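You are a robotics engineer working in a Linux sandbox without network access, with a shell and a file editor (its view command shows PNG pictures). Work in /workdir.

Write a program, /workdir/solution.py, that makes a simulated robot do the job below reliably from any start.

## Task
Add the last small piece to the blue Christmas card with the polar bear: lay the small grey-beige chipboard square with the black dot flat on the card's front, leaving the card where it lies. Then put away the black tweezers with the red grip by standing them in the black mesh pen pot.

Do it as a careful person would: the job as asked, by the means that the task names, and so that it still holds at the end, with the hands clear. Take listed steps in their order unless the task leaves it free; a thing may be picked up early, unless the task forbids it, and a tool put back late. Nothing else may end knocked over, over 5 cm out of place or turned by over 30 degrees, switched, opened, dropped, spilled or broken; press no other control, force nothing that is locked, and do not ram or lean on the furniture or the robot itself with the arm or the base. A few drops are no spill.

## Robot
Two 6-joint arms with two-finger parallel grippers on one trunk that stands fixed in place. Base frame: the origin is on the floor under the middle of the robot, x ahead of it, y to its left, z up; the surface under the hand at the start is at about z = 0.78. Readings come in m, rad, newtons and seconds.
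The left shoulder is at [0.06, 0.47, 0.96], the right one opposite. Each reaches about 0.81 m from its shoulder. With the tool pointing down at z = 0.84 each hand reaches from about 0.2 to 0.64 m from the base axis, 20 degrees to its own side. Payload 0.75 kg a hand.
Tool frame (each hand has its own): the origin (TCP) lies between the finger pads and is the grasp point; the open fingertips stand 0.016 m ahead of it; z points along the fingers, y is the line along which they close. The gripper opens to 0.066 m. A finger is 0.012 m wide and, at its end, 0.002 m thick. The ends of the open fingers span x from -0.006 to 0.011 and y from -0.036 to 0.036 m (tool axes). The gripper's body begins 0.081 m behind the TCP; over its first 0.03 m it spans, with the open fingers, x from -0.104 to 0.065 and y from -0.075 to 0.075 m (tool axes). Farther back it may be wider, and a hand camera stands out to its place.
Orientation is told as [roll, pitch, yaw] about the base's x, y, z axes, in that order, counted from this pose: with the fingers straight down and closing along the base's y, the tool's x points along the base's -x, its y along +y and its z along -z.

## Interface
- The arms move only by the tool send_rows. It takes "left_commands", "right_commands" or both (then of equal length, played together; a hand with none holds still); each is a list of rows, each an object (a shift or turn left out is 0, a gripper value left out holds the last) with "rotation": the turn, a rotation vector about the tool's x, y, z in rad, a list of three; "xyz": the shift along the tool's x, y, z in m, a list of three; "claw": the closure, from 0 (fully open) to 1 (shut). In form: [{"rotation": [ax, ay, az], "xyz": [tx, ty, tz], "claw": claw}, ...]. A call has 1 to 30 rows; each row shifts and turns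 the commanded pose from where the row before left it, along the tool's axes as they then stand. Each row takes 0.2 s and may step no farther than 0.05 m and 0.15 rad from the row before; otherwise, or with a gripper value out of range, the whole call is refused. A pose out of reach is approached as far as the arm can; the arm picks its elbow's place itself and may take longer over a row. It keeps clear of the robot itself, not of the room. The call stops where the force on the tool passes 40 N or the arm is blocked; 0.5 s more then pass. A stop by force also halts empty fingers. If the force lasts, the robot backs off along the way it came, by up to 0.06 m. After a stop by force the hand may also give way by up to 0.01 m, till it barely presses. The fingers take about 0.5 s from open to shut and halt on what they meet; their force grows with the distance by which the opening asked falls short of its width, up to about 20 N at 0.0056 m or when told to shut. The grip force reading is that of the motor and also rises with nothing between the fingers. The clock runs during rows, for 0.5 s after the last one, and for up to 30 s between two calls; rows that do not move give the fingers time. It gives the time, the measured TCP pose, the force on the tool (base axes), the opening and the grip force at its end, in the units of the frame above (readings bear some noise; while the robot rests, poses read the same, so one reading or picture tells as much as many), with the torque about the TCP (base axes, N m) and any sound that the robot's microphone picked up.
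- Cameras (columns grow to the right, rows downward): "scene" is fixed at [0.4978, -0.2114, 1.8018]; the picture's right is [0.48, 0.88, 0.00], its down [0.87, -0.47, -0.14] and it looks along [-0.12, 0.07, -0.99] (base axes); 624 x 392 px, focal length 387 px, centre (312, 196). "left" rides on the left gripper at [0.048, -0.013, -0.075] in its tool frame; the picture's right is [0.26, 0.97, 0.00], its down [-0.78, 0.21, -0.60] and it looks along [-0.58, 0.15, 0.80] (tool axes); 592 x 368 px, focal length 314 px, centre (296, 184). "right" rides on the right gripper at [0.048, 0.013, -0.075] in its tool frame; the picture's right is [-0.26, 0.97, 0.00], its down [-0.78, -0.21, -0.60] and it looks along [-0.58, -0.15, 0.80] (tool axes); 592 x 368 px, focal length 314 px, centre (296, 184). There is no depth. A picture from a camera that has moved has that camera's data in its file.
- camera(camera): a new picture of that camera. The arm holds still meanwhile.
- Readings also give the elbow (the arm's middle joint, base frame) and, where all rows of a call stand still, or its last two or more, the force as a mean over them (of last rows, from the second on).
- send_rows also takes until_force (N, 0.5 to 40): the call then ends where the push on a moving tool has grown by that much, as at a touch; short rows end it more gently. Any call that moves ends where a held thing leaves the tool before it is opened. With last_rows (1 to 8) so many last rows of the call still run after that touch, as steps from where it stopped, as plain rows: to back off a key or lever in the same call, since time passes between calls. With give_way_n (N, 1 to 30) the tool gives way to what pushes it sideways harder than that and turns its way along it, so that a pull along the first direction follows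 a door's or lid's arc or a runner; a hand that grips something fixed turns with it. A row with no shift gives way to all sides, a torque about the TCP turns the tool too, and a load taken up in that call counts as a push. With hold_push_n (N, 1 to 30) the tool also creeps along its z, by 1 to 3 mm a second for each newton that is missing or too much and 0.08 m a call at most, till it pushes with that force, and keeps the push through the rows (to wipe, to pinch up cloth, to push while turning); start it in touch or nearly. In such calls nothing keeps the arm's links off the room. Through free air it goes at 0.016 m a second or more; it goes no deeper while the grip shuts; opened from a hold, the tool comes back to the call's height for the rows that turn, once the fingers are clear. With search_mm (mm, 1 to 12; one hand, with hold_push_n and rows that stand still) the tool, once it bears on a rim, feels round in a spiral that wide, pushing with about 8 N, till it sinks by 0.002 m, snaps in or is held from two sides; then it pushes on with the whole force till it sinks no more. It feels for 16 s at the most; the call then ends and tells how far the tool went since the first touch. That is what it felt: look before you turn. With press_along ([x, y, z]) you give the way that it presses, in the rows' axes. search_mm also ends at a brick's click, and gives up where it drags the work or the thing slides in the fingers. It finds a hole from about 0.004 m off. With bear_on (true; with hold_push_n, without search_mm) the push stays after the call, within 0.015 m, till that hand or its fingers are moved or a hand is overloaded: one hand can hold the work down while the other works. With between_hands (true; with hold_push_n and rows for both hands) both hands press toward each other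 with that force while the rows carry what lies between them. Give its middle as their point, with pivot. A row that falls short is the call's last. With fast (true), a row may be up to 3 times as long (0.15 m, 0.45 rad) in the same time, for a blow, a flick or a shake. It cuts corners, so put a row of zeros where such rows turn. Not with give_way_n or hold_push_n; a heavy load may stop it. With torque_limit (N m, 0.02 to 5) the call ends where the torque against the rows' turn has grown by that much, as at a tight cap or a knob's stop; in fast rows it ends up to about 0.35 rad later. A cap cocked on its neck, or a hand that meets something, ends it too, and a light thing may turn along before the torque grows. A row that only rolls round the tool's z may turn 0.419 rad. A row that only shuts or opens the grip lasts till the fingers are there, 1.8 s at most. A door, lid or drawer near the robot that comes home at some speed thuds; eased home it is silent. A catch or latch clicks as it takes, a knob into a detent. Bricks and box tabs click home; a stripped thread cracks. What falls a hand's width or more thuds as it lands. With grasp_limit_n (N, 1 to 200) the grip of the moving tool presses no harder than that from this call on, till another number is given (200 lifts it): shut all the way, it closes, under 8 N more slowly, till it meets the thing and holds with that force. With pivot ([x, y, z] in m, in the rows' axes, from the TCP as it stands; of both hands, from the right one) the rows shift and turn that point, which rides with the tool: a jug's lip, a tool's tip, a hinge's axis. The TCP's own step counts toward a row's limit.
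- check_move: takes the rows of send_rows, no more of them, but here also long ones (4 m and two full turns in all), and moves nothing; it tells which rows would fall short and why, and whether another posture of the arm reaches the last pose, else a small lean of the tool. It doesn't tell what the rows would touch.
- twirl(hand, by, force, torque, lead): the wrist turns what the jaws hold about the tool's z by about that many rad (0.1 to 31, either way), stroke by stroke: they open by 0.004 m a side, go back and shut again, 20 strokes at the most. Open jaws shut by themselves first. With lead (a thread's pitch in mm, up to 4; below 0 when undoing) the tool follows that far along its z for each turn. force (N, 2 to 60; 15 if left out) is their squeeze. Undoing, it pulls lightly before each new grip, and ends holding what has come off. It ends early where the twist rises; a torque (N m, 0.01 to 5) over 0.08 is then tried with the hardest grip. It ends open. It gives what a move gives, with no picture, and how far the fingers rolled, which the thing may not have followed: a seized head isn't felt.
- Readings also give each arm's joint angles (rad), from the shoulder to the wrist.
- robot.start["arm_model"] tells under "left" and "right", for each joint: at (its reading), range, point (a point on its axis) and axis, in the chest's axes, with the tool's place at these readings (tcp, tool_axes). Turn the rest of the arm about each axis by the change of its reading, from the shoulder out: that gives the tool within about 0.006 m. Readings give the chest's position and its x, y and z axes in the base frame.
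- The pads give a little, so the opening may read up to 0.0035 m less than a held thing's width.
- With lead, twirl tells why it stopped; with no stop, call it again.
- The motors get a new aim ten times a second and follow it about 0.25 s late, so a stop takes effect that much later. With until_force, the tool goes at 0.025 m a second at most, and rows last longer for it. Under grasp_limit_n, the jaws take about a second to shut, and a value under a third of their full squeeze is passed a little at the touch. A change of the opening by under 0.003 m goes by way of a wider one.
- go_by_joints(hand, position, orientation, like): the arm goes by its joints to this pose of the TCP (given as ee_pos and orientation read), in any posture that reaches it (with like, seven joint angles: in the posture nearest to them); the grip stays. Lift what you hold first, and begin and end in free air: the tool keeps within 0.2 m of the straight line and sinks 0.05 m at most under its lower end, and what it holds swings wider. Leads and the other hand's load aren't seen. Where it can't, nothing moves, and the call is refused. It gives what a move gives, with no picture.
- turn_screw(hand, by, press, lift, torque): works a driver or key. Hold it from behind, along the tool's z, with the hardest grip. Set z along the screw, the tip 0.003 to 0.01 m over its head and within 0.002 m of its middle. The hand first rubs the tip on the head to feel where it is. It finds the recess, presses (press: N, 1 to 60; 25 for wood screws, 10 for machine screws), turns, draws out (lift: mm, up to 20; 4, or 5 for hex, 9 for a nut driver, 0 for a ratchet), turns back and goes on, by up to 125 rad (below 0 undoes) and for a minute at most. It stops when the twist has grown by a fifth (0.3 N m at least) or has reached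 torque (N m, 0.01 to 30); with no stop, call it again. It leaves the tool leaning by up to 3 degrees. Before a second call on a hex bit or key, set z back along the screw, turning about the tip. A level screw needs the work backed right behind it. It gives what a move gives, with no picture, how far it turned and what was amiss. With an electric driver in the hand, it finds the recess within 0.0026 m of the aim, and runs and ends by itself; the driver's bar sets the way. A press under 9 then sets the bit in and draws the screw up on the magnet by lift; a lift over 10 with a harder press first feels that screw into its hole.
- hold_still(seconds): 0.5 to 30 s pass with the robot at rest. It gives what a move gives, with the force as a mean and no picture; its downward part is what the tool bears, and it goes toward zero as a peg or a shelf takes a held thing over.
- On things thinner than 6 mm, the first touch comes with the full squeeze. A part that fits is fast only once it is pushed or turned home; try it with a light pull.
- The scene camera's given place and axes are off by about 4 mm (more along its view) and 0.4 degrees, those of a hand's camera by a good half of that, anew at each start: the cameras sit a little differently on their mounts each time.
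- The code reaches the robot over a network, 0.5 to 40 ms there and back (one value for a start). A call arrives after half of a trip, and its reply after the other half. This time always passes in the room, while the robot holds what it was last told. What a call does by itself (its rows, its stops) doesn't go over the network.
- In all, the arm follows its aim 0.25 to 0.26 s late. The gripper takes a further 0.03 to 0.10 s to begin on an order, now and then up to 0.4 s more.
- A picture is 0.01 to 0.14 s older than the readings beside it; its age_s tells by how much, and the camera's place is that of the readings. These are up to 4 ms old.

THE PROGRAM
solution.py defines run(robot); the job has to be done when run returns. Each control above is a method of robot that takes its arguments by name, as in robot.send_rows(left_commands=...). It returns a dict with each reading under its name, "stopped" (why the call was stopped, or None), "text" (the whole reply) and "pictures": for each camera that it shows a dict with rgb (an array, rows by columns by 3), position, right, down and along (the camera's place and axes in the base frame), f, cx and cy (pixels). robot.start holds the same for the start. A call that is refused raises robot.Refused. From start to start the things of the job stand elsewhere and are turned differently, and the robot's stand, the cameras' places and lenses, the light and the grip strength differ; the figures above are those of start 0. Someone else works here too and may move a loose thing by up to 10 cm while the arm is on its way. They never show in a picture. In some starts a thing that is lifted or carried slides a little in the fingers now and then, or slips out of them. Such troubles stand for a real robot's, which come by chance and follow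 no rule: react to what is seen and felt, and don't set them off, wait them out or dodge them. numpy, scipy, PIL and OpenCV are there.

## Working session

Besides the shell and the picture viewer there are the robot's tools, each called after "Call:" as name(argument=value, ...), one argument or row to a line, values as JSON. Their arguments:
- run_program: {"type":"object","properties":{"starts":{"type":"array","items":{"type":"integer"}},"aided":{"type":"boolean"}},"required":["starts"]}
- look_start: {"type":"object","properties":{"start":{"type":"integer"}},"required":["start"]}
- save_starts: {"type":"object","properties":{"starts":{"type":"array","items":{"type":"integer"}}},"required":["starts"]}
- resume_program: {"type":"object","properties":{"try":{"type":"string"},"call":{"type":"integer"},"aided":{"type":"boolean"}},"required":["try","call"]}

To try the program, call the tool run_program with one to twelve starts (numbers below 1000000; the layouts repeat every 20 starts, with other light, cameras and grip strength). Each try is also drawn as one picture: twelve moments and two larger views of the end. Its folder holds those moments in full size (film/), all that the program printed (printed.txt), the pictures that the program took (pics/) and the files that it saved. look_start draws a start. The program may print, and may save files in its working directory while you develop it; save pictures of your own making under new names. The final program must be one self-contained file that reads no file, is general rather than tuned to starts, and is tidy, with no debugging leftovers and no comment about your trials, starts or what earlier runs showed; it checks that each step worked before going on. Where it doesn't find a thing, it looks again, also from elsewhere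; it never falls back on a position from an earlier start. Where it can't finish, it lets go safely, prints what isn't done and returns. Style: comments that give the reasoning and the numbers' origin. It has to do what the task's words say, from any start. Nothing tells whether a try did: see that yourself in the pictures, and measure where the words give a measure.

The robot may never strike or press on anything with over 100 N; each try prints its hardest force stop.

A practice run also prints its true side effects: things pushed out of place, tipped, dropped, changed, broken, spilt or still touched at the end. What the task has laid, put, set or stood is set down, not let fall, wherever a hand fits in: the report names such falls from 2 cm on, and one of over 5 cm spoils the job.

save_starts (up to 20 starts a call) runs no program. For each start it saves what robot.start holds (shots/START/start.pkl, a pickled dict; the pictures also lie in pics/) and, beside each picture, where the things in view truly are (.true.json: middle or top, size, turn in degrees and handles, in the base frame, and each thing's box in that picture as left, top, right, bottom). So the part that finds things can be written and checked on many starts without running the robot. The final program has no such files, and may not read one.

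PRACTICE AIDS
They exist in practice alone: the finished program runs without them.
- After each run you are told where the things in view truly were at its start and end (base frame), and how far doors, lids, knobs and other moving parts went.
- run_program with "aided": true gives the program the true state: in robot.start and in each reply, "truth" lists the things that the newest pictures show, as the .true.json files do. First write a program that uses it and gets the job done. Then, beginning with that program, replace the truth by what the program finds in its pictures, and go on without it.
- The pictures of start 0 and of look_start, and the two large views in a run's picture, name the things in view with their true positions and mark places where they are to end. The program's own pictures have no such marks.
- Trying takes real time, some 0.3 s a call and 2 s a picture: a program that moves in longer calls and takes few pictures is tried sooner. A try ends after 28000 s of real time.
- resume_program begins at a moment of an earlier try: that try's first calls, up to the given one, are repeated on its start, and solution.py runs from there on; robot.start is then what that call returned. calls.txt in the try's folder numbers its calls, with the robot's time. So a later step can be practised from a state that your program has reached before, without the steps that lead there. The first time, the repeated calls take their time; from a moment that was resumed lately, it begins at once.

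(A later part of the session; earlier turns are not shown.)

```bash
cd /workdir && ls && wc -l src/*.py && cat src/a_head.py
```

```text
build.sh
dev
pics
runs
shots
solution.py
src
src_bak1
src_bak2
src_bak3
src_bak4
src_bak5
src_bak6
src_bak7
start0
  119 src/a_head.py
  392 src/b_see.py
  326 src/c_arm.py
  518 src/d_job.py
   28 src/z_awk.py
   67 src/z_dev.py
   33 src/z_exp.py
   24 src/z_hover.py
   16 src/z_probe.py
    8 src/z_res.py
 1531 total
"""Lay the chipboard square on the Christmas card, then stand the tweezers in the pen pot.

The fixed camera tells roughly where things are. The arm's readings are degrees off, so
before a grasp the hand finds its true tilt and height from two pictures of the table's
texture, and from then on it steers by its own camera. Each thing is looked at again just
before it is touched, and each step is checked and, if need be, done again.

Lengths are in metres and angles in radians, in the base frame unless told otherwise.
"""
import copy
from collections import namedtuple
from contextlib import suppress
from itertools import product

import cv2
import numpy as np
from scipy.ndimage import gaussian_filter, gaussian_filter1d
from scipy.optimize import least_squares
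from scipy.spatial.transform import Rotation

DEG = np.pi / 180
UP = np.array([0.0, 0.0, 1.0])

# The room. The table's height is given; the cutting mat on it is 6 mm thick.
TABLE_Z = 0.780
MAT_Z = 0.786
SAFE_Z = 0.93       # with the TCP this high, the fingers pass 3 cm over the pot, the tallest thing
# Middle and half size of the part of the table that the arms can get to.
WORK_MIDDLE = (0.54, -0.05)
WORK_HALF = (0.32, 0.58)

# The things' shapes, measured in rectified close-up pictures.
SQUARE_HALF = np.array([0.0165, 0.018])
SQUARE_TOP = 0.001
DOT_PLACE = np.array([0.0, 0.0045, 0.0])    # from the square's middle
DOT_RADIUS = 0.009
CARD_HALF = np.array([0.0695, 0.0535])      # the card's x runs from its fold to the greeting
CARD_TOP = 0.005                            # its raised middle panel
STAMP_X = -0.0125                           # the dark blue frame round the bear
STAMP_HALF = np.array([0.0235, 0.0195])
# The ribbon bow reaches to (-3, -9) mm on the card; here the square lies flat beside it.
LAY_PLACE = np.array([-0.014, 0.011, 0.0])
# On the tweezers, with x along them, from the surface under the spot to grip. That spot is
# on the red pad at their middle, where they are too broad to roll over between the fingers.
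PAD = np.array([0.002, 0.0, 0.0125])
PAD_AREA = np.pi * 0.0145 * 0.007
ENDS = np.array([[-0.057, 0.0, 0.005], [0.063, 0.0, 0.005]])
POT_RADIUS = 0.039                          # middle of the rim's wire
POT_HEIGHT = 0.098
POT_FLOOR = 0.003

# The hand, in tool axes, with y counted outward from a finger's inner face: the two corners
# of a fingertip and the edges that run back from them, triangulated with the hand's camera.
TIP_NEAR = np.array([0.0092, 0.0, 0.016])
TIP_FAR = np.array([-0.0012, 0.0, 0.016])
EDGE_NEAR = np.array([0.178, 0.507, -1.0])
EDGE_FAR = np.array([-0.359, 0.098, -1.0])
FULL_OPENING = 0.066

# A thing's middle at the height of the surface that it lies on, and its turn about z.
Thing = namedtuple("Thing", "place yaw")


class Setback(Exception):
    """A step did not go as it should; the message tells what was seen or felt."""


# ---------------------------------------------------------------- geometry

def rotation(vector):
    return Rotation.from_rotvec(vector).as_matrix()


def rotation_vector(matrix):
    return Rotation.from_matrix(matrix).as_rotvec()


def heading(angle):
    """Level unit vectors at these angles from the x axis."""
    return np.stack([np.cos(angle), np.sin(angle), np.zeros_like(angle)], -1)


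def direction(vector):
    return np.arctan2(vector[1], vector[0])


def circle(count):
    return heading(np.linspace(0, 2 * np.pi, count, endpoint=False))


def wrapped(angle, period=2 * np.pi):
    return (angle + period / 2) % period - period / 2


def level_distance(a, b):
    return np.linalg.norm((np.asarray(a) - b)[..., :2], axis=-1)


def on_thing(thing, points):
    """Points given in a thing's own axes, in the base frame."""
    return thing.place + np.asarray(points) @ rotation(UP * thing.yaw).T


def rectangle(half, count):
    """Points along a rectangle's sides, clear of its corners, and their outward normals."""
    normals = np.repeat(circle(4), count, axis=0)
    along = np.tile(np.linspace(-0.8, 0.8, count), 4)[:, None] * np.cross(UP, normals)
    return (normals + along) * [*half, 0], normals


def hand_axes(yaw, pitch=0.0, roll=0.0):
    """Tool axes with the fingers down, then swung toward yaw by pitch and to its left by roll."""
    return Rotation.from_euler("ZXY", [yaw, roll, -pitch]).as_matrix() @ np.diag([-1.0, 1.0, -1.0])


def hand_yaw(axes):
    return np.arctan2(-axes[0, 1], axes[1, 1])
```

```bash
cd /workdir && cat src/b_see.py
```

```text
# ---------------------------------------------------------------- pictures

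LIGHT, RED, YELLOW = range(3)


def tones_of(rgb):
    """Log brightness, red over green and green over blue: light and colour cast only shift them."""
    red, green, blue = np.moveaxis(np.log(np.asarray(rgb, np.float32) + 4), -1, 0)
    return np.dstack([(red + green + blue) / 3, red - green, green - blue])


def sample(image, pixels):
    """The image's values at these (column, row) places; NaN outside it."""
    places = np.clip(pixels, -9, 9999).astype(np.float32).reshape(-1, pixels.shape[-2], 2)
    values = cv2.remap(image, places, None, cv2.INTER_LINEAR, borderValue=(np.nan,) * 3)
    return values.reshape(pixels.shape[:-1] + image.shape[2:])


def capped(values, cap):
    """Evidence from -1 to 1; what is hidden counts neither for nor against."""
    return np.nan_to_num(np.clip(values / cap, -1, 1))


class View:
    """A picture with its camera. Tones are told relative to the table's wood; hidden is NaN.

    On that scale the mat is about (0.1, -0.10, -0.23), the card (0.1, -0.28, -0.23), the red
    pad (-1.0, 0.85, -0.17), and black things are below -0.8 in light.
    """

    def __init__(self, picture, wood=0.0):
        self.tones = tones_of(picture["rgb"]) - np.float32(wood)
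        self.position = np.array(picture["position"], float)
        axes = np.column_stack([picture["right"], picture["down"], picture["along"]])
        self.axes = Rotation.from_matrix(axes).as_matrix()
        self.focal = picture["f"]
        self.centre = np.array([picture["cx"], picture["cy"]]) - 0.5

    def project(self, points):
        local = (points - self.position) @ self.axes
        return self.centre + self.focal * local[..., :2] / np.maximum(local[..., 2:], 1e-4)

    def rays(self, pixels):
        return (pixels - self.centre) / self.focal @ self.axes[:, :2].T + self.axes[:, 2]

    def on_level(self, pixels, z):
        rays = self.rays(pixels)
        return self.position + rays * (z - self.position[2]) / rays[..., 2:]

    def at(self, points):
        return sample(self.tones, self.project(points))

    def plan(self, z, step, middle=WORK_MIDDLE, half=WORK_HALF):
        """A level grid of points and their tones: the picture as if seen from straight above."""
        xs, ys = (m + np.arange(-h, h, step) for m, h in zip(middle, np.broadcast_to(half, 2)))
        points = np.stack(np.meshgrid(xs, ys, z, indexing="ij"), -1)[:, :, 0]
        return points, self.at(points)

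    def hide(self, points):
        """Blank out what lies behind the solid with these corners, with 2 pixels to spare."""
        hull = cv2.convexHull(np.int32(np.round(self.project(points))))
        hidden = cv2.fillConvexPoly(np.zeros(self.tones.shape[:2], np.uint8), hull, 1)
        self.tones[cv2.dilate(hidden, np.ones((5, 5))) > 0] = np.nan

    def moved(self, pivot, turn, shift):
        other = copy.copy(self)
        other.axes = turn @ self.axes
        other.position = pivot + turn @ (self.position - pivot) + shift
        return other


def wood_tone(picture):
    """The table's tone in this camera: the yellower of the bright pixels on the work area."""
    tones = View(picture).plan(TABLE_Z, 0.005)[1].reshape(-1, 3)
    tones = tones[tones[:, LIGHT] > np.nanpercentile(tones[:, LIGHT], 90) - 0.6]
    return np.median(tones[tones[:, YELLOW] > np.percentile(tones[:, YELLOW], 92) - 0.1], axis=0)


def is_wood(tones):
    return (np.abs(tones) < [0.8, 0.1, 0.11]).all(-1)


def is_mat(tones):
    return (np.abs(tones - [0, -0.10, -0.23]) < [0.7, 0.08, 0.1]).all(-1)


def surface_under(view, place, radius):
    """The height of the table or of the mat, whichever shows more of round this place."""
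    tones = view.plan(TABLE_Z, 0.003, place, radius)[1]
    return MAT_Z if is_mat(tones).sum() > 2 * is_wood(tones).sum() else TABLE_Z


def set_on_surface(view, point, top, radius):
    """The foot of a thing whose top, this high above its surface, shows where the point does."""
    z = surface_under(view, point, radius)
    return view.on_level(view.project(point), z + top) - UP * top


def ring_steps(image, inner, outer, count):
    """Round each cell of a plan, by direction: how the value rises from one radius to the other."""
    def shifted(offset):
        matrix = np.float32([[1, 0, -offset[1]], [0, 1, -offset[0]]])
        return cv2.warpAffine(image, matrix, image.shape[::-1], borderValue=np.nan)
    return np.array([shifted(way * outer) - shifted(way * inner) for way in circle(count)])


def peak(score):
    return np.unravel_index(np.argmax(score), score.shape)


def fit_outline(image, outline, guess, spread):
    """Fit outline(parameters) = (pixels, pixels just outside them) to edges where the image rises.

    Gives the parameters and the share of the outline that lies within a pixel of such an edge.
    """
    found = guess = np.array(guess, float)
    for reach in (8, 4, 3):
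        pixels, outside = outline(found)
        normals = (outside - pixels) / np.linalg.norm(outside - pixels, axis=1, keepdims=True)
        steps = np.arange(-reach - 2, reach + 2.05, 0.1)
        profiles = sample(image, pixels[:, None] + normals[:, None] * steps[:, None])
        slopes = gaussian_filter1d(profiles, 8, axis=1, order=1, truncate=2.5)[:, 20:-20]
        slopes = np.nan_to_num(slopes)
        seen = slopes.max(1) > 0
        edges = pixels + normals * steps[20 + slopes.argmax(1), None]

        def misses(parameters):
            return ((outline(parameters)[0] - edges) * normals).sum(1)[seen]

        found = least_squares(lambda x: np.r_[misses(x), 0.5 * (x - guess) / spread], found,
                              loss="soft_l1", f_scale=0.5, x_scale=spread).x
    return found, np.sum(np.abs(misses(found)) < 1) / len(pixels)


# ---------------------------------------------------------------- finding the things

def find_square(view, before=None):
    """A black disc with light all round it, on a board that differs in hue from what it lies on.

    Nothing else looks like that, so where it was before plays no part.
    """
    step = 0.0015
    points, tones = view.plan(TABLE_Z + SQUARE_TOP, step)
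    # The dot is glossy: under a highlight it is hardly darker than the board, but still bluer.
    inner, outer = DOT_RADIUS - 0.0035, DOT_RADIUS + 0.0035
    rises = ring_steps(tones @ np.float32([1, 2, 2]), inner / step, outer / step, 12)
    score = np.sort(np.nan_to_num(rises), axis=0)[2]
    for _ in range(6):
        if score.max() < 0.55:
            break
        near = level_distance(points, points[peak(score)]) < 0.02
        dot = points[near & (score > 0.6 * score.max())].mean(0)
        score[near] = 0
        square = board_round(view, set_on_surface(view, dot, SQUARE_TOP, 0.05))
        if square:
            return square
    return None


def board_round(view, dot):
    """The square whose dot is here, or None if no such board shows round it."""
    top = UP * SQUARE_TOP
    ring = view.at(dot + top + circle(24) * (DOT_RADIUS + 0.003))
    if np.isnan(ring).mean() > 0.5:
        return None
    board = np.nanmedian(ring, axis=0)
    if not (abs(board[RED] + 0.02) < 0.1 and -0.25 < board[YELLOW] < -0.04):
        return None
    hues = cv2.GaussianBlur(view.tones - board, (3, 3), 0)[..., [RED, YELLOW]]
    unlike = np.minimum(np.linalg.norm(hues, axis=-1), 0.15)
    sides, normals = rectangle(SQUARE_HALF, 10)

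    def outline(x, margin=0.0):
        thing = Thing(dot + top + [x[0], x[1], 0], x[2])
        return [view.project(on_thing(thing, (sides - DOT_PLACE) * x[3] + normals * out))
                for out in (-margin, 0.002)]

    def contrast(yaw):
        inside, outside = outline([0, 0, yaw, 1], 0.002)
        return capped(sample(unlike, outside) - sample(unlike, inside), 0.1).mean()

    yaw = max(np.arange(0, 360, 4) * DEG, key=contrast)
    # The board's edges reach 0.34 or more, those round other black spots up to 0.25.
    if contrast(yaw) < 0.28:
        return None
    x, _ = fit_outline(unlike, outline, [0, 0, yaw, 1], np.array([0.001, 0.001, 0.05, 0.03]))
    return Thing(on_thing(Thing(dot + [x[0], x[1], 0], x[2]), -DOT_PLACE * x[3]), x[2])


def find_card(view, before=None):
    """A blue rectangle of the card's size; the frame round the bear tells its top from its foot.

    A quarter of it has to show, which rules out the other blue things on the table. Near where
    it was seen before, and turned much as it was, less will do. Such a view may hide whole sides,
    so the card stays where it was unless 2 cm of an edge speak for a shift (of up to 3 cm).
    """
    step = 0.002
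    middle, half, yaws, least = WORK_MIDDLE, WORK_HALF, np.arange(0, 360, 4) * DEG, 0.25
    if before:
        middle, half, yaws, least = before.place, 0.2, before.yaw + np.arange(-21, 22, 3) * DEG, 0.08
    points, tones = view.plan(TABLE_Z + CARD_TOP, step, middle, half)
    # Where the camera's red is overexposed, the mat looks as blue as the card, but plain.
    patterned = cv2.morphologyEx(np.nan_to_num(tones[..., RED]), cv2.MORPH_GRADIENT, np.ones((9, 9))) > 0.1
    blue = patterned & (tones[..., LIGHT] > -0.7) & (tones[..., RED] < -0.18)
    evidence = np.float32(blue - 1.0 * is_wood(tones) - 0.2 * is_mat(tones))
    deep = np.float32(capped(np.minimum(tones[..., RED] + 0.3, 0), -0.4) * blue)
    cells = np.mgrid[-45:46, -45:46].transpose(1, 2, 0) * step
    doubt = 0.02 * np.minimum(level_distance(points, before.place), 0.03) / step ** 2 if before else 0
    best, card = -np.inf, None
    for yaw in yaws:
        local = cells @ rotation(UP * yaw)[:2, :2]
        edge = (np.abs(local) - CARD_HALF).max(-1)
        frame = np.abs((np.abs(local - [STAMP_X, 0]) - STAMP_HALF).max(-1))
        score = cv2.filter2D(evidence, -1, np.float32(edge < 0), borderType=cv2.BORDER_CONSTANT)
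        score += cv2.filter2D(deep, -1, np.float32(3 * (frame < 0.003) - (frame < 0.009))) - doubt
        if score.max() > best:
            best, card = score.max(), Thing(points[peak(score)], yaw)
    if best * step ** 2 < least * 4 * CARD_HALF.prod():
        return None
    return Thing(set_on_surface(view, card.place, CARD_TOP, 0.1), card.yaw)


def find_pot(view):
    """A thin dark ring at the rim's height straight above a dark disc on the table."""
    step = 0.002
    points, low = view.plan(TABLE_Z + POT_FLOOR, step)
    high = view.plan(TABLE_Z + POT_HEIGHT - 0.001, step)[1]
    rim = ring_steps(high[..., LIGHT], POT_RADIUS / step, POT_RADIUS / step + 3, 36)
    foot = ring_steps(low[..., LIGHT], POT_RADIUS / step - 4, POT_RADIUS / step + 3, 36)
    score = (2 * capped(rim, 0.9).mean(0) + capped(foot, 0.4).mean(0)) / 3
    if score.max() < 0.45:
        return None
    return Thing(points[peak(score)] - UP * POT_FLOOR, 0.0)


def find_rim(view, pot, reach):
    """The pot within this reach of where it was, by its rim alone, which is near the hand's camera.

    That makes the hand's tilt matter little, and the rim's size in the picture tells its height.
    The fingers and the tweezers hide up to two thirds of it. Other dark edges can pass for a
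    quarter of a rim, so it takes more than that to believe that the pot has been moved.
    """
    step = 0.001
    best, found = 0.23, None
    for rise in np.arange(-0.014, 0.015, 0.002):
        points, tones = view.plan(TABLE_Z + POT_HEIGHT + rise, step, pot.place, POT_RADIUS + reach)
        rim = ring_steps(tones[..., LIGHT], POT_RADIUS / step, POT_RADIUS / step + 2.5, 48)
        score = capped(rim, 0.9).mean(0) - 0.08 * (level_distance(points, pot.place) > 0.025)
        if score.max() > best:
            best, found = score.max(), Thing(points[peak(score)] - UP * POT_HEIGHT, 0.0)
    return found


def is_pad(tones):
    return (tones[..., RED] > 0.3) & (tones[..., YELLOW] < 0.02) & (tones[..., LIGHT] > -2.0)


def find_tweezers(view, before=None):
    """Lying tweezers: a red patch in the middle of a thin dark line.

    The place is that of the spot to grip. The yaw is toward the points, or the same way as before.
    """
    step = 0.001
    points, tones = view.plan(MAT_Z + PAD[2], step)
    red = is_pad(tones)
    # Lying on edge they show just a sliver of the pad on either side; these count as one patch.
    count, labels = cv2.connectedComponents(cv2.dilate(np.uint8(red), np.ones((11, 11))))
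    yaws, offsets = np.arange(0, 360, 2) * DEG, np.arange(-16, 17) * step
    grid = (heading(yaws)[:, None, None] * np.linspace(0.02, 0.05, 11)[:, None, None]
            + heading(yaws + np.pi / 2)[:, None, None] * offsets[:, None])
    best, found = 0.35, None
    for label in range(1, count):
        patch = points[red & (labels == label)]
        size = len(patch) * step ** 2 / PAD_AREA
        if not 0.05 < size < 2.5:
            continue
        pad = set_on_surface(view, patch.mean(0), PAD[2], 0.04)
        # By direction from the pad and offset to the side: is it darker there than 10 mm either way?
        light = np.exp(view.at(pad + UP * PAD[2] / 2 + grid)[..., LIGHT])
        ridge = np.fmin(light[..., :-20], light[..., 20:]) - light[..., 10:-10]
        dark, seen = capped(ridge, 0.35).sum(1), np.isfinite(ridge).sum(1)
        dark, seen = (half + np.roll(half, len(yaws) // 2, axis=0)[:, ::-1] for half in (dark, seen))
        score = gaussian_filter(dark / np.maximum(seen, 10), 1.5, mode=["wrap", "nearest"])
        if before and level_distance(pad, before.place) < 0.02:
            score += 0.25   # the fingers, as dark as the tweezers, may be right beside them by now
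        if score.max() > best:
            best, turn, offset = score.max(), peak(score)[0], offsets[10 + peak(score)[1]]
            if size < 0.4 and abs(offset) > 0.0055:
                # Only one of the two slivers shows, and it is 6 mm or more off the middle line.
                pad += offset * heading(yaws[turn] + np.pi / 2)
            ways = [turn, turn - len(yaws) // 2]
            # Less black shows toward the points than toward the handle.
            way = min(ways, key=lambda i: abs(wrapped(yaws[i] - before.yaw)) if before
                      else np.sum(light[i, :, 8:-8] < 0.4))
            found = Thing(pad - PAD[0] * heading(yaws[way]), yaws[way])
    return found


def shows_in_pot(view, pot):
    """Whether the tweezers' pad shows halfway down inside the pot: 10 square mm of it at least."""
    points, tones = view.plan(pot.place[2] + POT_HEIGHT / 2, 0.001, pot.place, POT_RADIUS)
    return is_pad(tones)[level_distance(points, pot.place) < 0.03].sum() >= 10


# ---------------------------------------------------------------- the hand's true pose

def texture(view, place, step):
    """A plan of the fine grain of the surface round this place, and where it is bare."""
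    points, tones = view.plan(place[2], step, place, 0.13)
    smooth = cv2.GaussianBlur(tones, (7, 7), 0)
    on_mat = place[2] > (TABLE_Z + MAT_Z) / 2
    bare = is_mat(smooth) if on_mat else is_wood(smooth)
    if on_mat and bare.any():
        # White things on the mat are yellower than it by 0.06 or more.
        bare &= smooth[..., YELLOW] < np.percentile(smooth[bare, YELLOW], 15) + 0.05
    bare = cv2.erode(np.float32(bare), np.ones((7, 7)))
    light = np.nan_to_num(tones[..., LIGHT])
    shade = cv2.GaussianBlur(light * bare, (0, 0), 3) / (cv2.GaussianBlur(bare, (0, 0), 3) + 1e-6)
    return points, (cv2.GaussianBlur(light, (0, 0), 0.8) - shade) * bare, bare


def match_texture(first, second, place, reach):
    """Pixels in two views that show the same patch, each pair with a weight by direction.

    Wood grain fixes a patch across the grain far better than along it, hence the weights.
    """
    step, half = 0.0005, 16
    points, grain_a, bare_a = texture(first, place, step)
    _, grain_b, bare_b = texture(second, place, step)
    usable = cv2.blur(bare_a * bare_b, (2 * half + 1,) * 2) > 0.7
    wide = half + reach
    pairs = []
    for i in range(wide, len(points) - wide, 12):
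        for j in range(wide, len(points) - wide, 12):
            if not usable[i, j]:
                continue
            score = cv2.matchTemplate(grain_b[i - wide:i + wide + 1, j - wide:j + wide + 1],
                                      grain_a[i - half:i + half + 1, j - half:j + half + 1],
                                      cv2.TM_CCOEFF_NORMED)
            u, v = peak(score)
            if score[u, v] < 0.5 or min(u, v) == 0 or max(u, v) == 2 * reach:
                continue
            # A paraboloid through the peak and its neighbours gives the fraction of a cell.
            s = score[u - 1:u + 2, v - 1:v + 2].astype(float)
            mixed = (s[0, 2] + s[2, 0] - s[0, 0] - s[2, 2]) / 4
            bend = [[2 * s[1, 1] - s[0, 1] - s[2, 1], mixed], [mixed, 2 * s[1, 1] - s[1, 0] - s[1, 2]]]
            sharpness, ways = np.linalg.eigh(bend)
            if sharpness[0] < 1e-4:
                continue
            fraction = np.linalg.solve(bend, [s[2, 1] - s[0, 1], s[1, 2] - s[1, 0]]) / 2
            if np.abs(fraction).max() < 1.5:
                shift = np.r_[(fraction + [u, v] - reach) * step, 0]
                pairs.append((first.project(points[i, j]), second.project(points[i, j] + shift),
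                              (ways * np.sqrt(sharpness / sharpness[1])).T))
    if len(pairs) < 25:
        raise Setback("too little of the table's texture shows to level the hand")
    return map(np.array, zip(*pairs))


def level_error(views, pivots, places):
    """The turn and rise of the hand that make two views agree, which show one thing at these places."""
    # Unknowns and their likely sizes: the turn (the 2 to 6 degrees given), the rise, and the
    # far smaller turn and shift by which the error changes from one view to the other.
    spread = np.r_[[4 * DEG] * 3, 0.005, [0.25 * DEG] * 3, [0.0006] * 3]

    def corrected(x):
        return (views[0].moved(pivots[0], rotation(x[:3] + x[4:7]), UP * x[3] + x[7:]),
                views[1].moved(pivots[1], rotation(x[:3]), UP * x[3]))

    def misses(x, z, pixels_a, pixels_b, weights):
        a, b = corrected(x)
        return np.einsum("nij,nj->ni", weights, (a.on_level(pixels_a, z) - b.on_level(pixels_b, z))[:, :2])

    def fitted(x, matches, trust):
        return least_squares(lambda x: np.r_[(misses(x, *matches) * trust).ravel(), x / spread], x,
                             x_scale=spread).x

    # The thing gives a first fit, close enough not to mistake a line of the mat's grid for the next.
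    pixels = [view.project(place[None]) for view, place in zip(views, places)]
    x = fitted(np.zeros(10), (places[1][2], *pixels, np.eye(2)[None]), 1 / 0.0007)
    place = np.r_[places[1][:2], surface_under(views[0], places[0], 0.12)]
    for reach, tolerances in ((7, (2e-3, 1e-3, 4e-4)), (5, (4e-4, 2e-4)), (4, (2e-4, 1e-4))):
        matches = place[2], *match_texture(*corrected(x), place, reach)
        # Narrowing the tolerance sheds false matches and things that stand above the surface.
        for tolerance in tolerances:
            squares = (misses(x, *matches) ** 2).sum(1, keepdims=True)
            x = fitted(x, matches, tolerance / (tolerance ** 2 + squares))
    # By chance, at most one match in seven would come within 0.3 mm in a search of 2 mm.
    if np.mean(squares < 0.0003 ** 2) < 0.25:
        raise Setback("two pictures of the table do not agree")
    return rotation(x[:3]), x[3]
```

```bash
cd /workdir && cat src/c_arm.py
```

```text
# ---------------------------------------------------------------- the arm

JOINTS = [0, 1, 3, 4, 5, 6]     # the readings have a seventh entry that does not move
SHOULDER, ELBOW, WRIST = 1, 2, 4
STRETCHED = 0.95                # the elbow's angle under which friction can stop a move, see in_turns


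class Kinematics:
    """One arm: a waist, a shoulder and an elbow, then a wrist whose three axes meet in a point."""

    def __init__(self, start, side):
        model = start["arm_model"][side]
        chest, chest_axes = np.array(start["chest position"]), np.array(start["chest axes"])
        self.points = np.array(model["point"])[JOINTS] @ chest_axes + chest
        self.axes = np.array(model["axis"])[JOINTS] @ chest_axes
        self.tcp = model["tcp"] @ chest_axes + chest
        self.tool = Rotation.from_matrix((model["tool_axes"] @ chest_axes).T).as_matrix()
        # From here on the model is told for all joints at zero.
        self.tcp, self.tool, self.points, self.axes = self.chain(-np.array(model["at"])[JOINTS])
        self.limits = np.array(model["range"])[JOINTS] + [0.03, -0.03]
        # A nearly straight elbow makes friction read as a large force, a nearly straight wrist
        # spins its two rolls, and a fully bent one brings the gripper up to the forearm.
        self.limits[ELBOW, 0] = 0.52
        self.limits[WRIST] = 0.25, 2.03

    def chain(self, joints):
        """The TCP, the tool's axes, and a point on each joint's axis with that axis."""
        turn, shift, points, axes = np.eye(3), np.zeros(3), [], []
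        for point, axis, step in zip(self.points, self.axes, rotation(self.axes * joints[:, None])):
            points.append(turn @ point + shift)
            axes.append(turn @ axis)
            turn, shift = turn @ step, shift + turn @ (point - step @ point)
        return turn @ self.tcp + shift, turn @ self.tool, np.array(points), np.array(axes)

    def forward(self, joints):
        return self.chain(joints)[:2]

    def inverse(self, position, axes):
        """The joints for a pose, elbow up and wrist bent down; stretched if it is too far."""
        shoulder, elbow, wrist = self.points[[1, 2, 4]]
        aim = position + axes @ self.tool.T @ (wrist - self.tcp) - shoulder
        upper, fore = (complex(link[0], link[2]) for link in (elbow - shoulder, wrist - elbow))
        span = complex(np.hypot(*aim[:2]), aim[2])
        cosine = (abs(span) ** 2 - abs(upper) ** 2 - abs(fore) ** 2) / (2 * abs(upper * fore))
        bend = np.angle(fore / upper) + np.arccos(np.clip(cosine, -1, 1))
        dip = np.angle((upper + fore * np.exp(-1j * bend)) / span)
        return self.with_wrist([np.arctan2(aim[1], aim[0]) * np.sign(self.axes[0, 2]), dip, bend], axes)

    def with_wrist(self, joints, axes):
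        """The first three of these joints, and the wrist's three that give the tool these axes."""
        joints = np.r_[joints[:3], 0, 0, 0]
        basis = np.column_stack([self.axes[3], self.axes[4], np.cross(self.axes[3], self.axes[4])])
        rest = self.tool @ self.forward(joints)[1].T @ axes @ self.tool.T
        joints[3:] = Rotation.from_matrix(basis.T @ rest @ basis).as_euler("XYX")
        joints[5] *= np.sign(self.axes[3] @ self.axes[5])
        return joints

    def allows(self, joints):
        return bool(np.all((joints > self.limits[:, 0]) & (joints < self.limits[:, 1])))

    def in_turns(self, path):
        """The path, with shoulder and elbow taking turns where the arm is stretched.

        When they turn against each other their friction reads as up to 24 N over the sine of the
        arm's bend, which nears the 40 N of a force stop from an elbow angle of 0.95 down. The joint
        that raises the hand goes first. A repeated row is a pause that lets the two slacken.
        """
        stretched = np.flatnonzero(path[:, ELBOW] < STRETCHED)
        if len(stretched) == 0:
            return path
        first, last = max(stretched[0] - 1, 0), stretched[-1] + 1
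        part = path[first:last + 1]
        done = np.r_[0, np.cumsum(np.linalg.norm(np.diff(part, axis=0), axis=1) + 1e-9)]
        change = part[-1] - part[0]
        legs = part[0] + change * done[:, None] / done[-1]
        axes = [self.forward(joints)[1] for joints in part]
        if change[SHOULDER] * change[ELBOW] < 0:
            lowering = np.arange(6) == (SHOULDER if change[SHOULDER] > 0 else ELBOW)
            legs = np.vstack([np.where(lowering, part[0], legs), np.where(lowering, legs, legs[-1])])
            axes += axes[-1:] * len(part)
        legs = np.array(list(map(self.with_wrist, legs, axes)))
        legs[:, WRIST] = np.clip(legs[:, WRIST], *self.limits[WRIST])
        return np.vstack([path[:first + 1], legs, path[last + 1:]])

    def lag(self, joints):
        """How far each joint's command is from the joint: by sag, and either way by friction.

        The figures are fitted to the readings; both grow with the lever that the weight has.
        """
        tcp, _, points, axes = self.chain(joints)
        outward = np.cross(axes[1], UP)
        arm, forearm = (points[4] - points[1]) @ outward - 0.45, (tcp - points[2]) @ outward - 0.3
        sag = [0, -0.017 - 0.05 * arm, -0.006 - 0.056 * forearm, -0.001, -0.001, 0]
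        friction = [0.0026, 0.02 + 0.03 * arm, 0.008, 0.0036, 0.005, 0.0033]
        return np.array(sag), np.array(friction)


def on_finger(points, side, opening):
    """Points of a finger in tool axes; side is the sign of that finger's y."""
    return (np.asarray(points) + [0, opening / 2, 0]) * [1, side, 1]


def camera_mount(view, opening):
    """Where the hand's camera truly sits, from the fingertips' outline in a view in tool axes."""
    corners = np.array([TIP_NEAR + 0.018 * EDGE_NEAR, TIP_NEAR, TIP_FAR, TIP_FAR + 0.015 * EDGE_FAR])
    shares = np.linspace(0.15, 0.85, 10)[:, None]
    edge = np.vstack([a + (b - a) * shares for a, b in zip(corners, corners[1:])])
    points = np.vstack([on_finger(edge, side, opening) for side in (-1, 1)])
    along = np.gradient(view.project(points).reshape(2, 3, -1, 2), axis=2)
    normals = (along[..., ::-1] * [1, -1] * np.reshape([1, -1], (2, 1, 1, 1))).reshape(-1, 2)
    normals /= np.linalg.norm(normals, axis=1, keepdims=True)

    def outline(shift):
        pixels = view.project(points - shift)
        return pixels, pixels + normals

    light = np.exp(view.tones[..., LIGHT])
    shifts = np.mgrid[-8:9, -8:9, -8:9].reshape(3, -1).T * 0.001
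    pixels = outline(shifts[:, None])[0]
    score = capped(np.log(sample(light, pixels + 3 * normals) / sample(light, pixels - 3 * normals)), 0.7)
    shift, share = fit_outline(light, outline, shifts[score.sum(1).argmax()], np.full(3, 0.003))
    return view.position + shift, share


class Arm:
    """One arm with its camera. Poses in and out are true ones, as far as they are known."""

    def __init__(self, robot, side):
        self.robot, self.side, self.reply = robot, side, robot.start
        self.model = Kinematics(robot.start, side)
        self.shoulder = self.model.points[1]
        self.twist, self.rise = np.eye(3), 0.0      # from the read pose to the true one
        # At rest the shoulder and the elbow hang this much under their command.
        self.command = self.joints + [0, -0.009, -0.006, 0, 0, 0]
        self.adrift = False                         # whether a stop has left the command unknown
        self.learnt_lag = np.zeros((2, 6))          # beyond the model's, turning back and forth
        picture = robot.start["pictures"][side]
        self.wood = wood_tone(picture)
        position, axes = self.read_pose
        self.given_mount = View(picture, self.wood).moved(position, axes.T, -position)
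        self.mount, self.mount_quality = camera_mount(self.given_mount, self.opening)

    @property
    def read_pose(self):
        turn = Rotation.from_euler("xyz", self.reply[self.side + "_orientation"]).as_matrix()
        return np.array(self.reply[self.side + "_ee_pos"]), turn @ hand_axes(0.0)

    @property
    def pose(self):
        position, axes = self.read_pose
        return position + UP * self.rise, self.twist @ axes

    @property
    def joints(self):
        return self.model.inverse(*self.read_pose)

    @property
    def wrist(self):
        return self.model.chain(self.joints)[2][WRIST] + UP * self.rise

    @property
    def opening(self):
        return self.reply[self.side + "_width"]

    def joints_for(self, position, axes):
        return self.model.inverse(position - UP * self.rise, self.twist.T @ axes)

    def reaches(self, position, axes):
        return self.model.allows(self.joints_for(position, axes))

    def bearing(self, place):
        return direction(place - self.shoulder)

    # ---- moving

    def send(self, commands, claw=None, **options):
        """Play joint commands as rows, one each."""
        for first in range(0, len(commands), 30):
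            rows = []
            for command in commands[first:first + 30]:
                (p0, r0), (p1, r1) = self.model.forward(self.command), self.model.forward(command)
                rows.append({"xyz": (r0.T @ (p1 - p0)).tolist(),
                             "rotation": rotation_vector(r0.T @ r1).tolist(),
                             **({} if claw is None else {"claw": claw})})
                self.command = command
            self.reply = self.robot.send_rows(**{self.side + "_commands": rows}, **options)
            if self.reply["stopped"] or (claw is None and "out of reach" in self.reply["text"]):
                self.command, self.adrift = self.joints, True
                raise Setback(self.reply["stopped"] or f"the {self.side} arm fell short")

    def path(self, position, axes, speed, via=None, eased=True):
        """Joints along the straight line to a pose, one set a row; an arc if that is out of reach.

        With via, the hand first takes on its new axes on the way to that point.
        """
        lead = [self.joints] if via is None else self.path(via, axes, speed, eased=False)
        start, goal = lead[-1], self.joints_for(position, axes)
        if not self.model.allows(goal):
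            raise Setback(f"the {self.side} hand cannot reach {np.round(position, 3)}")
        begin, end = self.model.forward(start)[0], self.model.forward(goal)[0]
        # A row takes 0.2 s; the joints may turn 3 rad for each metre of that speed.
        length = max(np.linalg.norm(end - begin), np.linalg.norm(goal - start) / 3)
        count = int(length / (0.2 * speed)) + 1
        # The last row's way is spread over three, so that the arm does not swing on.
        shares = (np.r_[1:count, [count - 0.45, count - 0.15] * eased, count] / count)[:, None]
        arc = start + (goal - start) * shares
        line = np.array([self.model.inverse(point, self.model.forward(joints)[1])
                         for point, joints in zip(begin + (end - begin) * shares, arc)])
        path = np.vstack([start, line if self.model.allows(line) else arc])
        return np.vstack([lead, self.model.in_turns(path)[1:]])

    def follow(self, path):
        """Lead each joint by its lag, the way that it turns. Gives the ways that they last turned."""
        ways, last_ways, commands = np.zeros(6), np.zeros(6), [self.command]
        anchor = path[0]
        for before, joints in zip(path, path[1:]):
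            if not (joints - before)[[SHOULDER, ELBOW]].any():
                ways[[SHOULDER, ELBOW]] = 0
            # Less than a step of the encoders (1.5 mrad) is not worth crossing the friction for.
            turning = np.abs(joints - anchor) > 0.001
            ways = np.where(turning, np.sign(joints - anchor), ways)
            anchor, last_ways = np.where(turning, joints, anchor), np.where(turning, ways, last_ways)
            sag, friction = self.model.lag(joints)
            learnt = self.learnt_lag.mean(0) + ways * np.diff(self.learnt_lag, axis=0)[0] / 2
            command = joints + sag + ways * friction + learnt
            (p0, r0), (p1, r1) = self.model.forward(commands[-1]), self.model.forward(command)
            size = max(np.linalg.norm(p1 - p0) / 0.047, np.linalg.norm(rotation_vector(r0.T @ r1)) / 0.14)
            commands += list(np.linspace(commands[-1], command, int(size) + 2)[1:])
        self.send(commands[1:])
        return last_ways

    def move(self, position, axes, speed=0.18, within=0.004, via=None):
        """Go through free air to a pose, and correct until the readings are this close to it."""
        for _ in range(4):
            path, via = self.path(position, axes, speed, via), None
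            ways = self.follow(path)
            short = path[-1] - self.joints
            if self.adrift:
                # The arm sags after a stop; where the next move ends tells what the command is.
                self.command, self.adrift = self.command - short, False
            else:
                self.learnt_lag += 0.6 * np.clip(short, -0.008, 0.008) * [ways < 0, ways > 0]
                self.learnt_lag = np.clip(self.learnt_lag, -0.025, 0.025)
            if np.linalg.norm(self.pose[0] - position) < within:
                return
        if np.linalg.norm(self.pose[0] - position) > within + 0.006:
            raise Setback(f"the {self.side} hand is held up on its way")

    def shift(self, offset, **options):
        position, axes = self.pose
        self.move(position + offset, axes, **options)

    def touch_down(self, position, axes, press):
        """Lower onto a surface expected at this pose, until the hand stays `press` above its aim.

        The force readings are mostly friction, but the soft arm is a spring of under 1 N a mm.
        Gives how far above the expected height the hand has stopped.
        """
        for depth in np.arange(press + 0.001, press + 0.012, 0.002):
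            self.follow(self.path(position - UP * depth, axes, 0.02))
            above = self.pose[0][2] - position[2]
            if above + depth > press:
                # Left like this, the joints would creep on and pin the fingers to the table.
                neutral = self.joints + self.model.lag(self.joints)[0] + self.learnt_lag.mean(0)
                self.send(np.linspace(self.command, neutral, 4)[1:3])
                return self.pose[0][2] - position[2]
        raise Setback("no surface was felt where it was seen")

    def lift_off(self, height):
        """Raise the fingertips by a millimetre or so. Only the wrist moves that finely."""
        goal = self.pose[0][2] + height
        tcp, _, points, axes = self.model.chain(self.joints)
        levers = np.cross(axes, tcp - points)[:, 2] * (np.arange(6) > ELBOW)
        for _ in range(8):
            if self.pose[0][2] >= goal:
                break
            self.send([self.command + 0.0007 * levers / (levers @ levers)])

    def set_opening(self, opening, **options):
        self.send([self.command] * 2, float(np.clip(1 - opening / FULL_OPENING, 0, 1)), **options)

    def grip(self, force):
        """Shut the fingers with this force, wait until they stand, and give their opening."""
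        for _ in range(5):
            before = self.opening
            self.set_opening(0.0, grasp_limit_n=force)
            if abs(before - self.opening) < 0.0004:
                break
        return self.opening

    # ---- looking

    def look(self):
        """A view from the hand with the fingers blanked out; view.hand is the hand's pose then."""
        view = View(self.robot.camera(camera=self.side)["pictures"][self.side], self.wood)
        axes = view.axes @ self.given_mount.axes.T
        position = view.position - axes @ self.given_mount.position
        if self.mount_quality < 0.95 and self.opening > 0.06:
            again = camera_mount(view.moved(position, axes.T, -position), self.opening)
            if again[1] > self.mount_quality:
                self.mount, self.mount_quality = again
        view.position = position + axes @ self.mount
        blade = [TIP_NEAR, TIP_FAR, TIP_NEAR + 0.065 * EDGE_NEAR, TIP_FAR + 0.085 * EDGE_FAR,
                 [-0.02, 0.07, -0.05]]
        root = [[0.016, 0.024, -0.029], [0.016, 0.09, -0.029], [-0.02, 0.07, -0.05]]
        for part, side in product((blade, root), (-1, 1)):
            view.hide(position + on_finger(part, side, self.opening) @ axes.T)
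        view = view.moved(position, self.twist, UP * self.rise)
        view.hand = position + UP * self.rise, self.twist @ axes
        return view

    def level(self, first, second, places):
        """Correct the hand's pose from two views and a thing's place in each; gives the second anew."""
        position, axes = second.hand
        turn, rise = level_error((first, second), (first.hand[0], position), places)
        if np.linalg.norm(rotation_vector(turn @ self.twist)) > 12 * DEG or abs(self.rise + rise) > 0.02:
            raise Setback("the pictures give no likely tilt and height of the hand")
        self.twist, self.rise = turn @ self.twist, self.rise + rise
        view = second.moved(position, turn, UP * rise)
        view.hand = position + UP * rise, turn @ axes
        return view

    def forget_level(self):
        """The correction holds only near the posture in which it was found."""
        self.twist, self.rise = np.eye(3), 0.0
```

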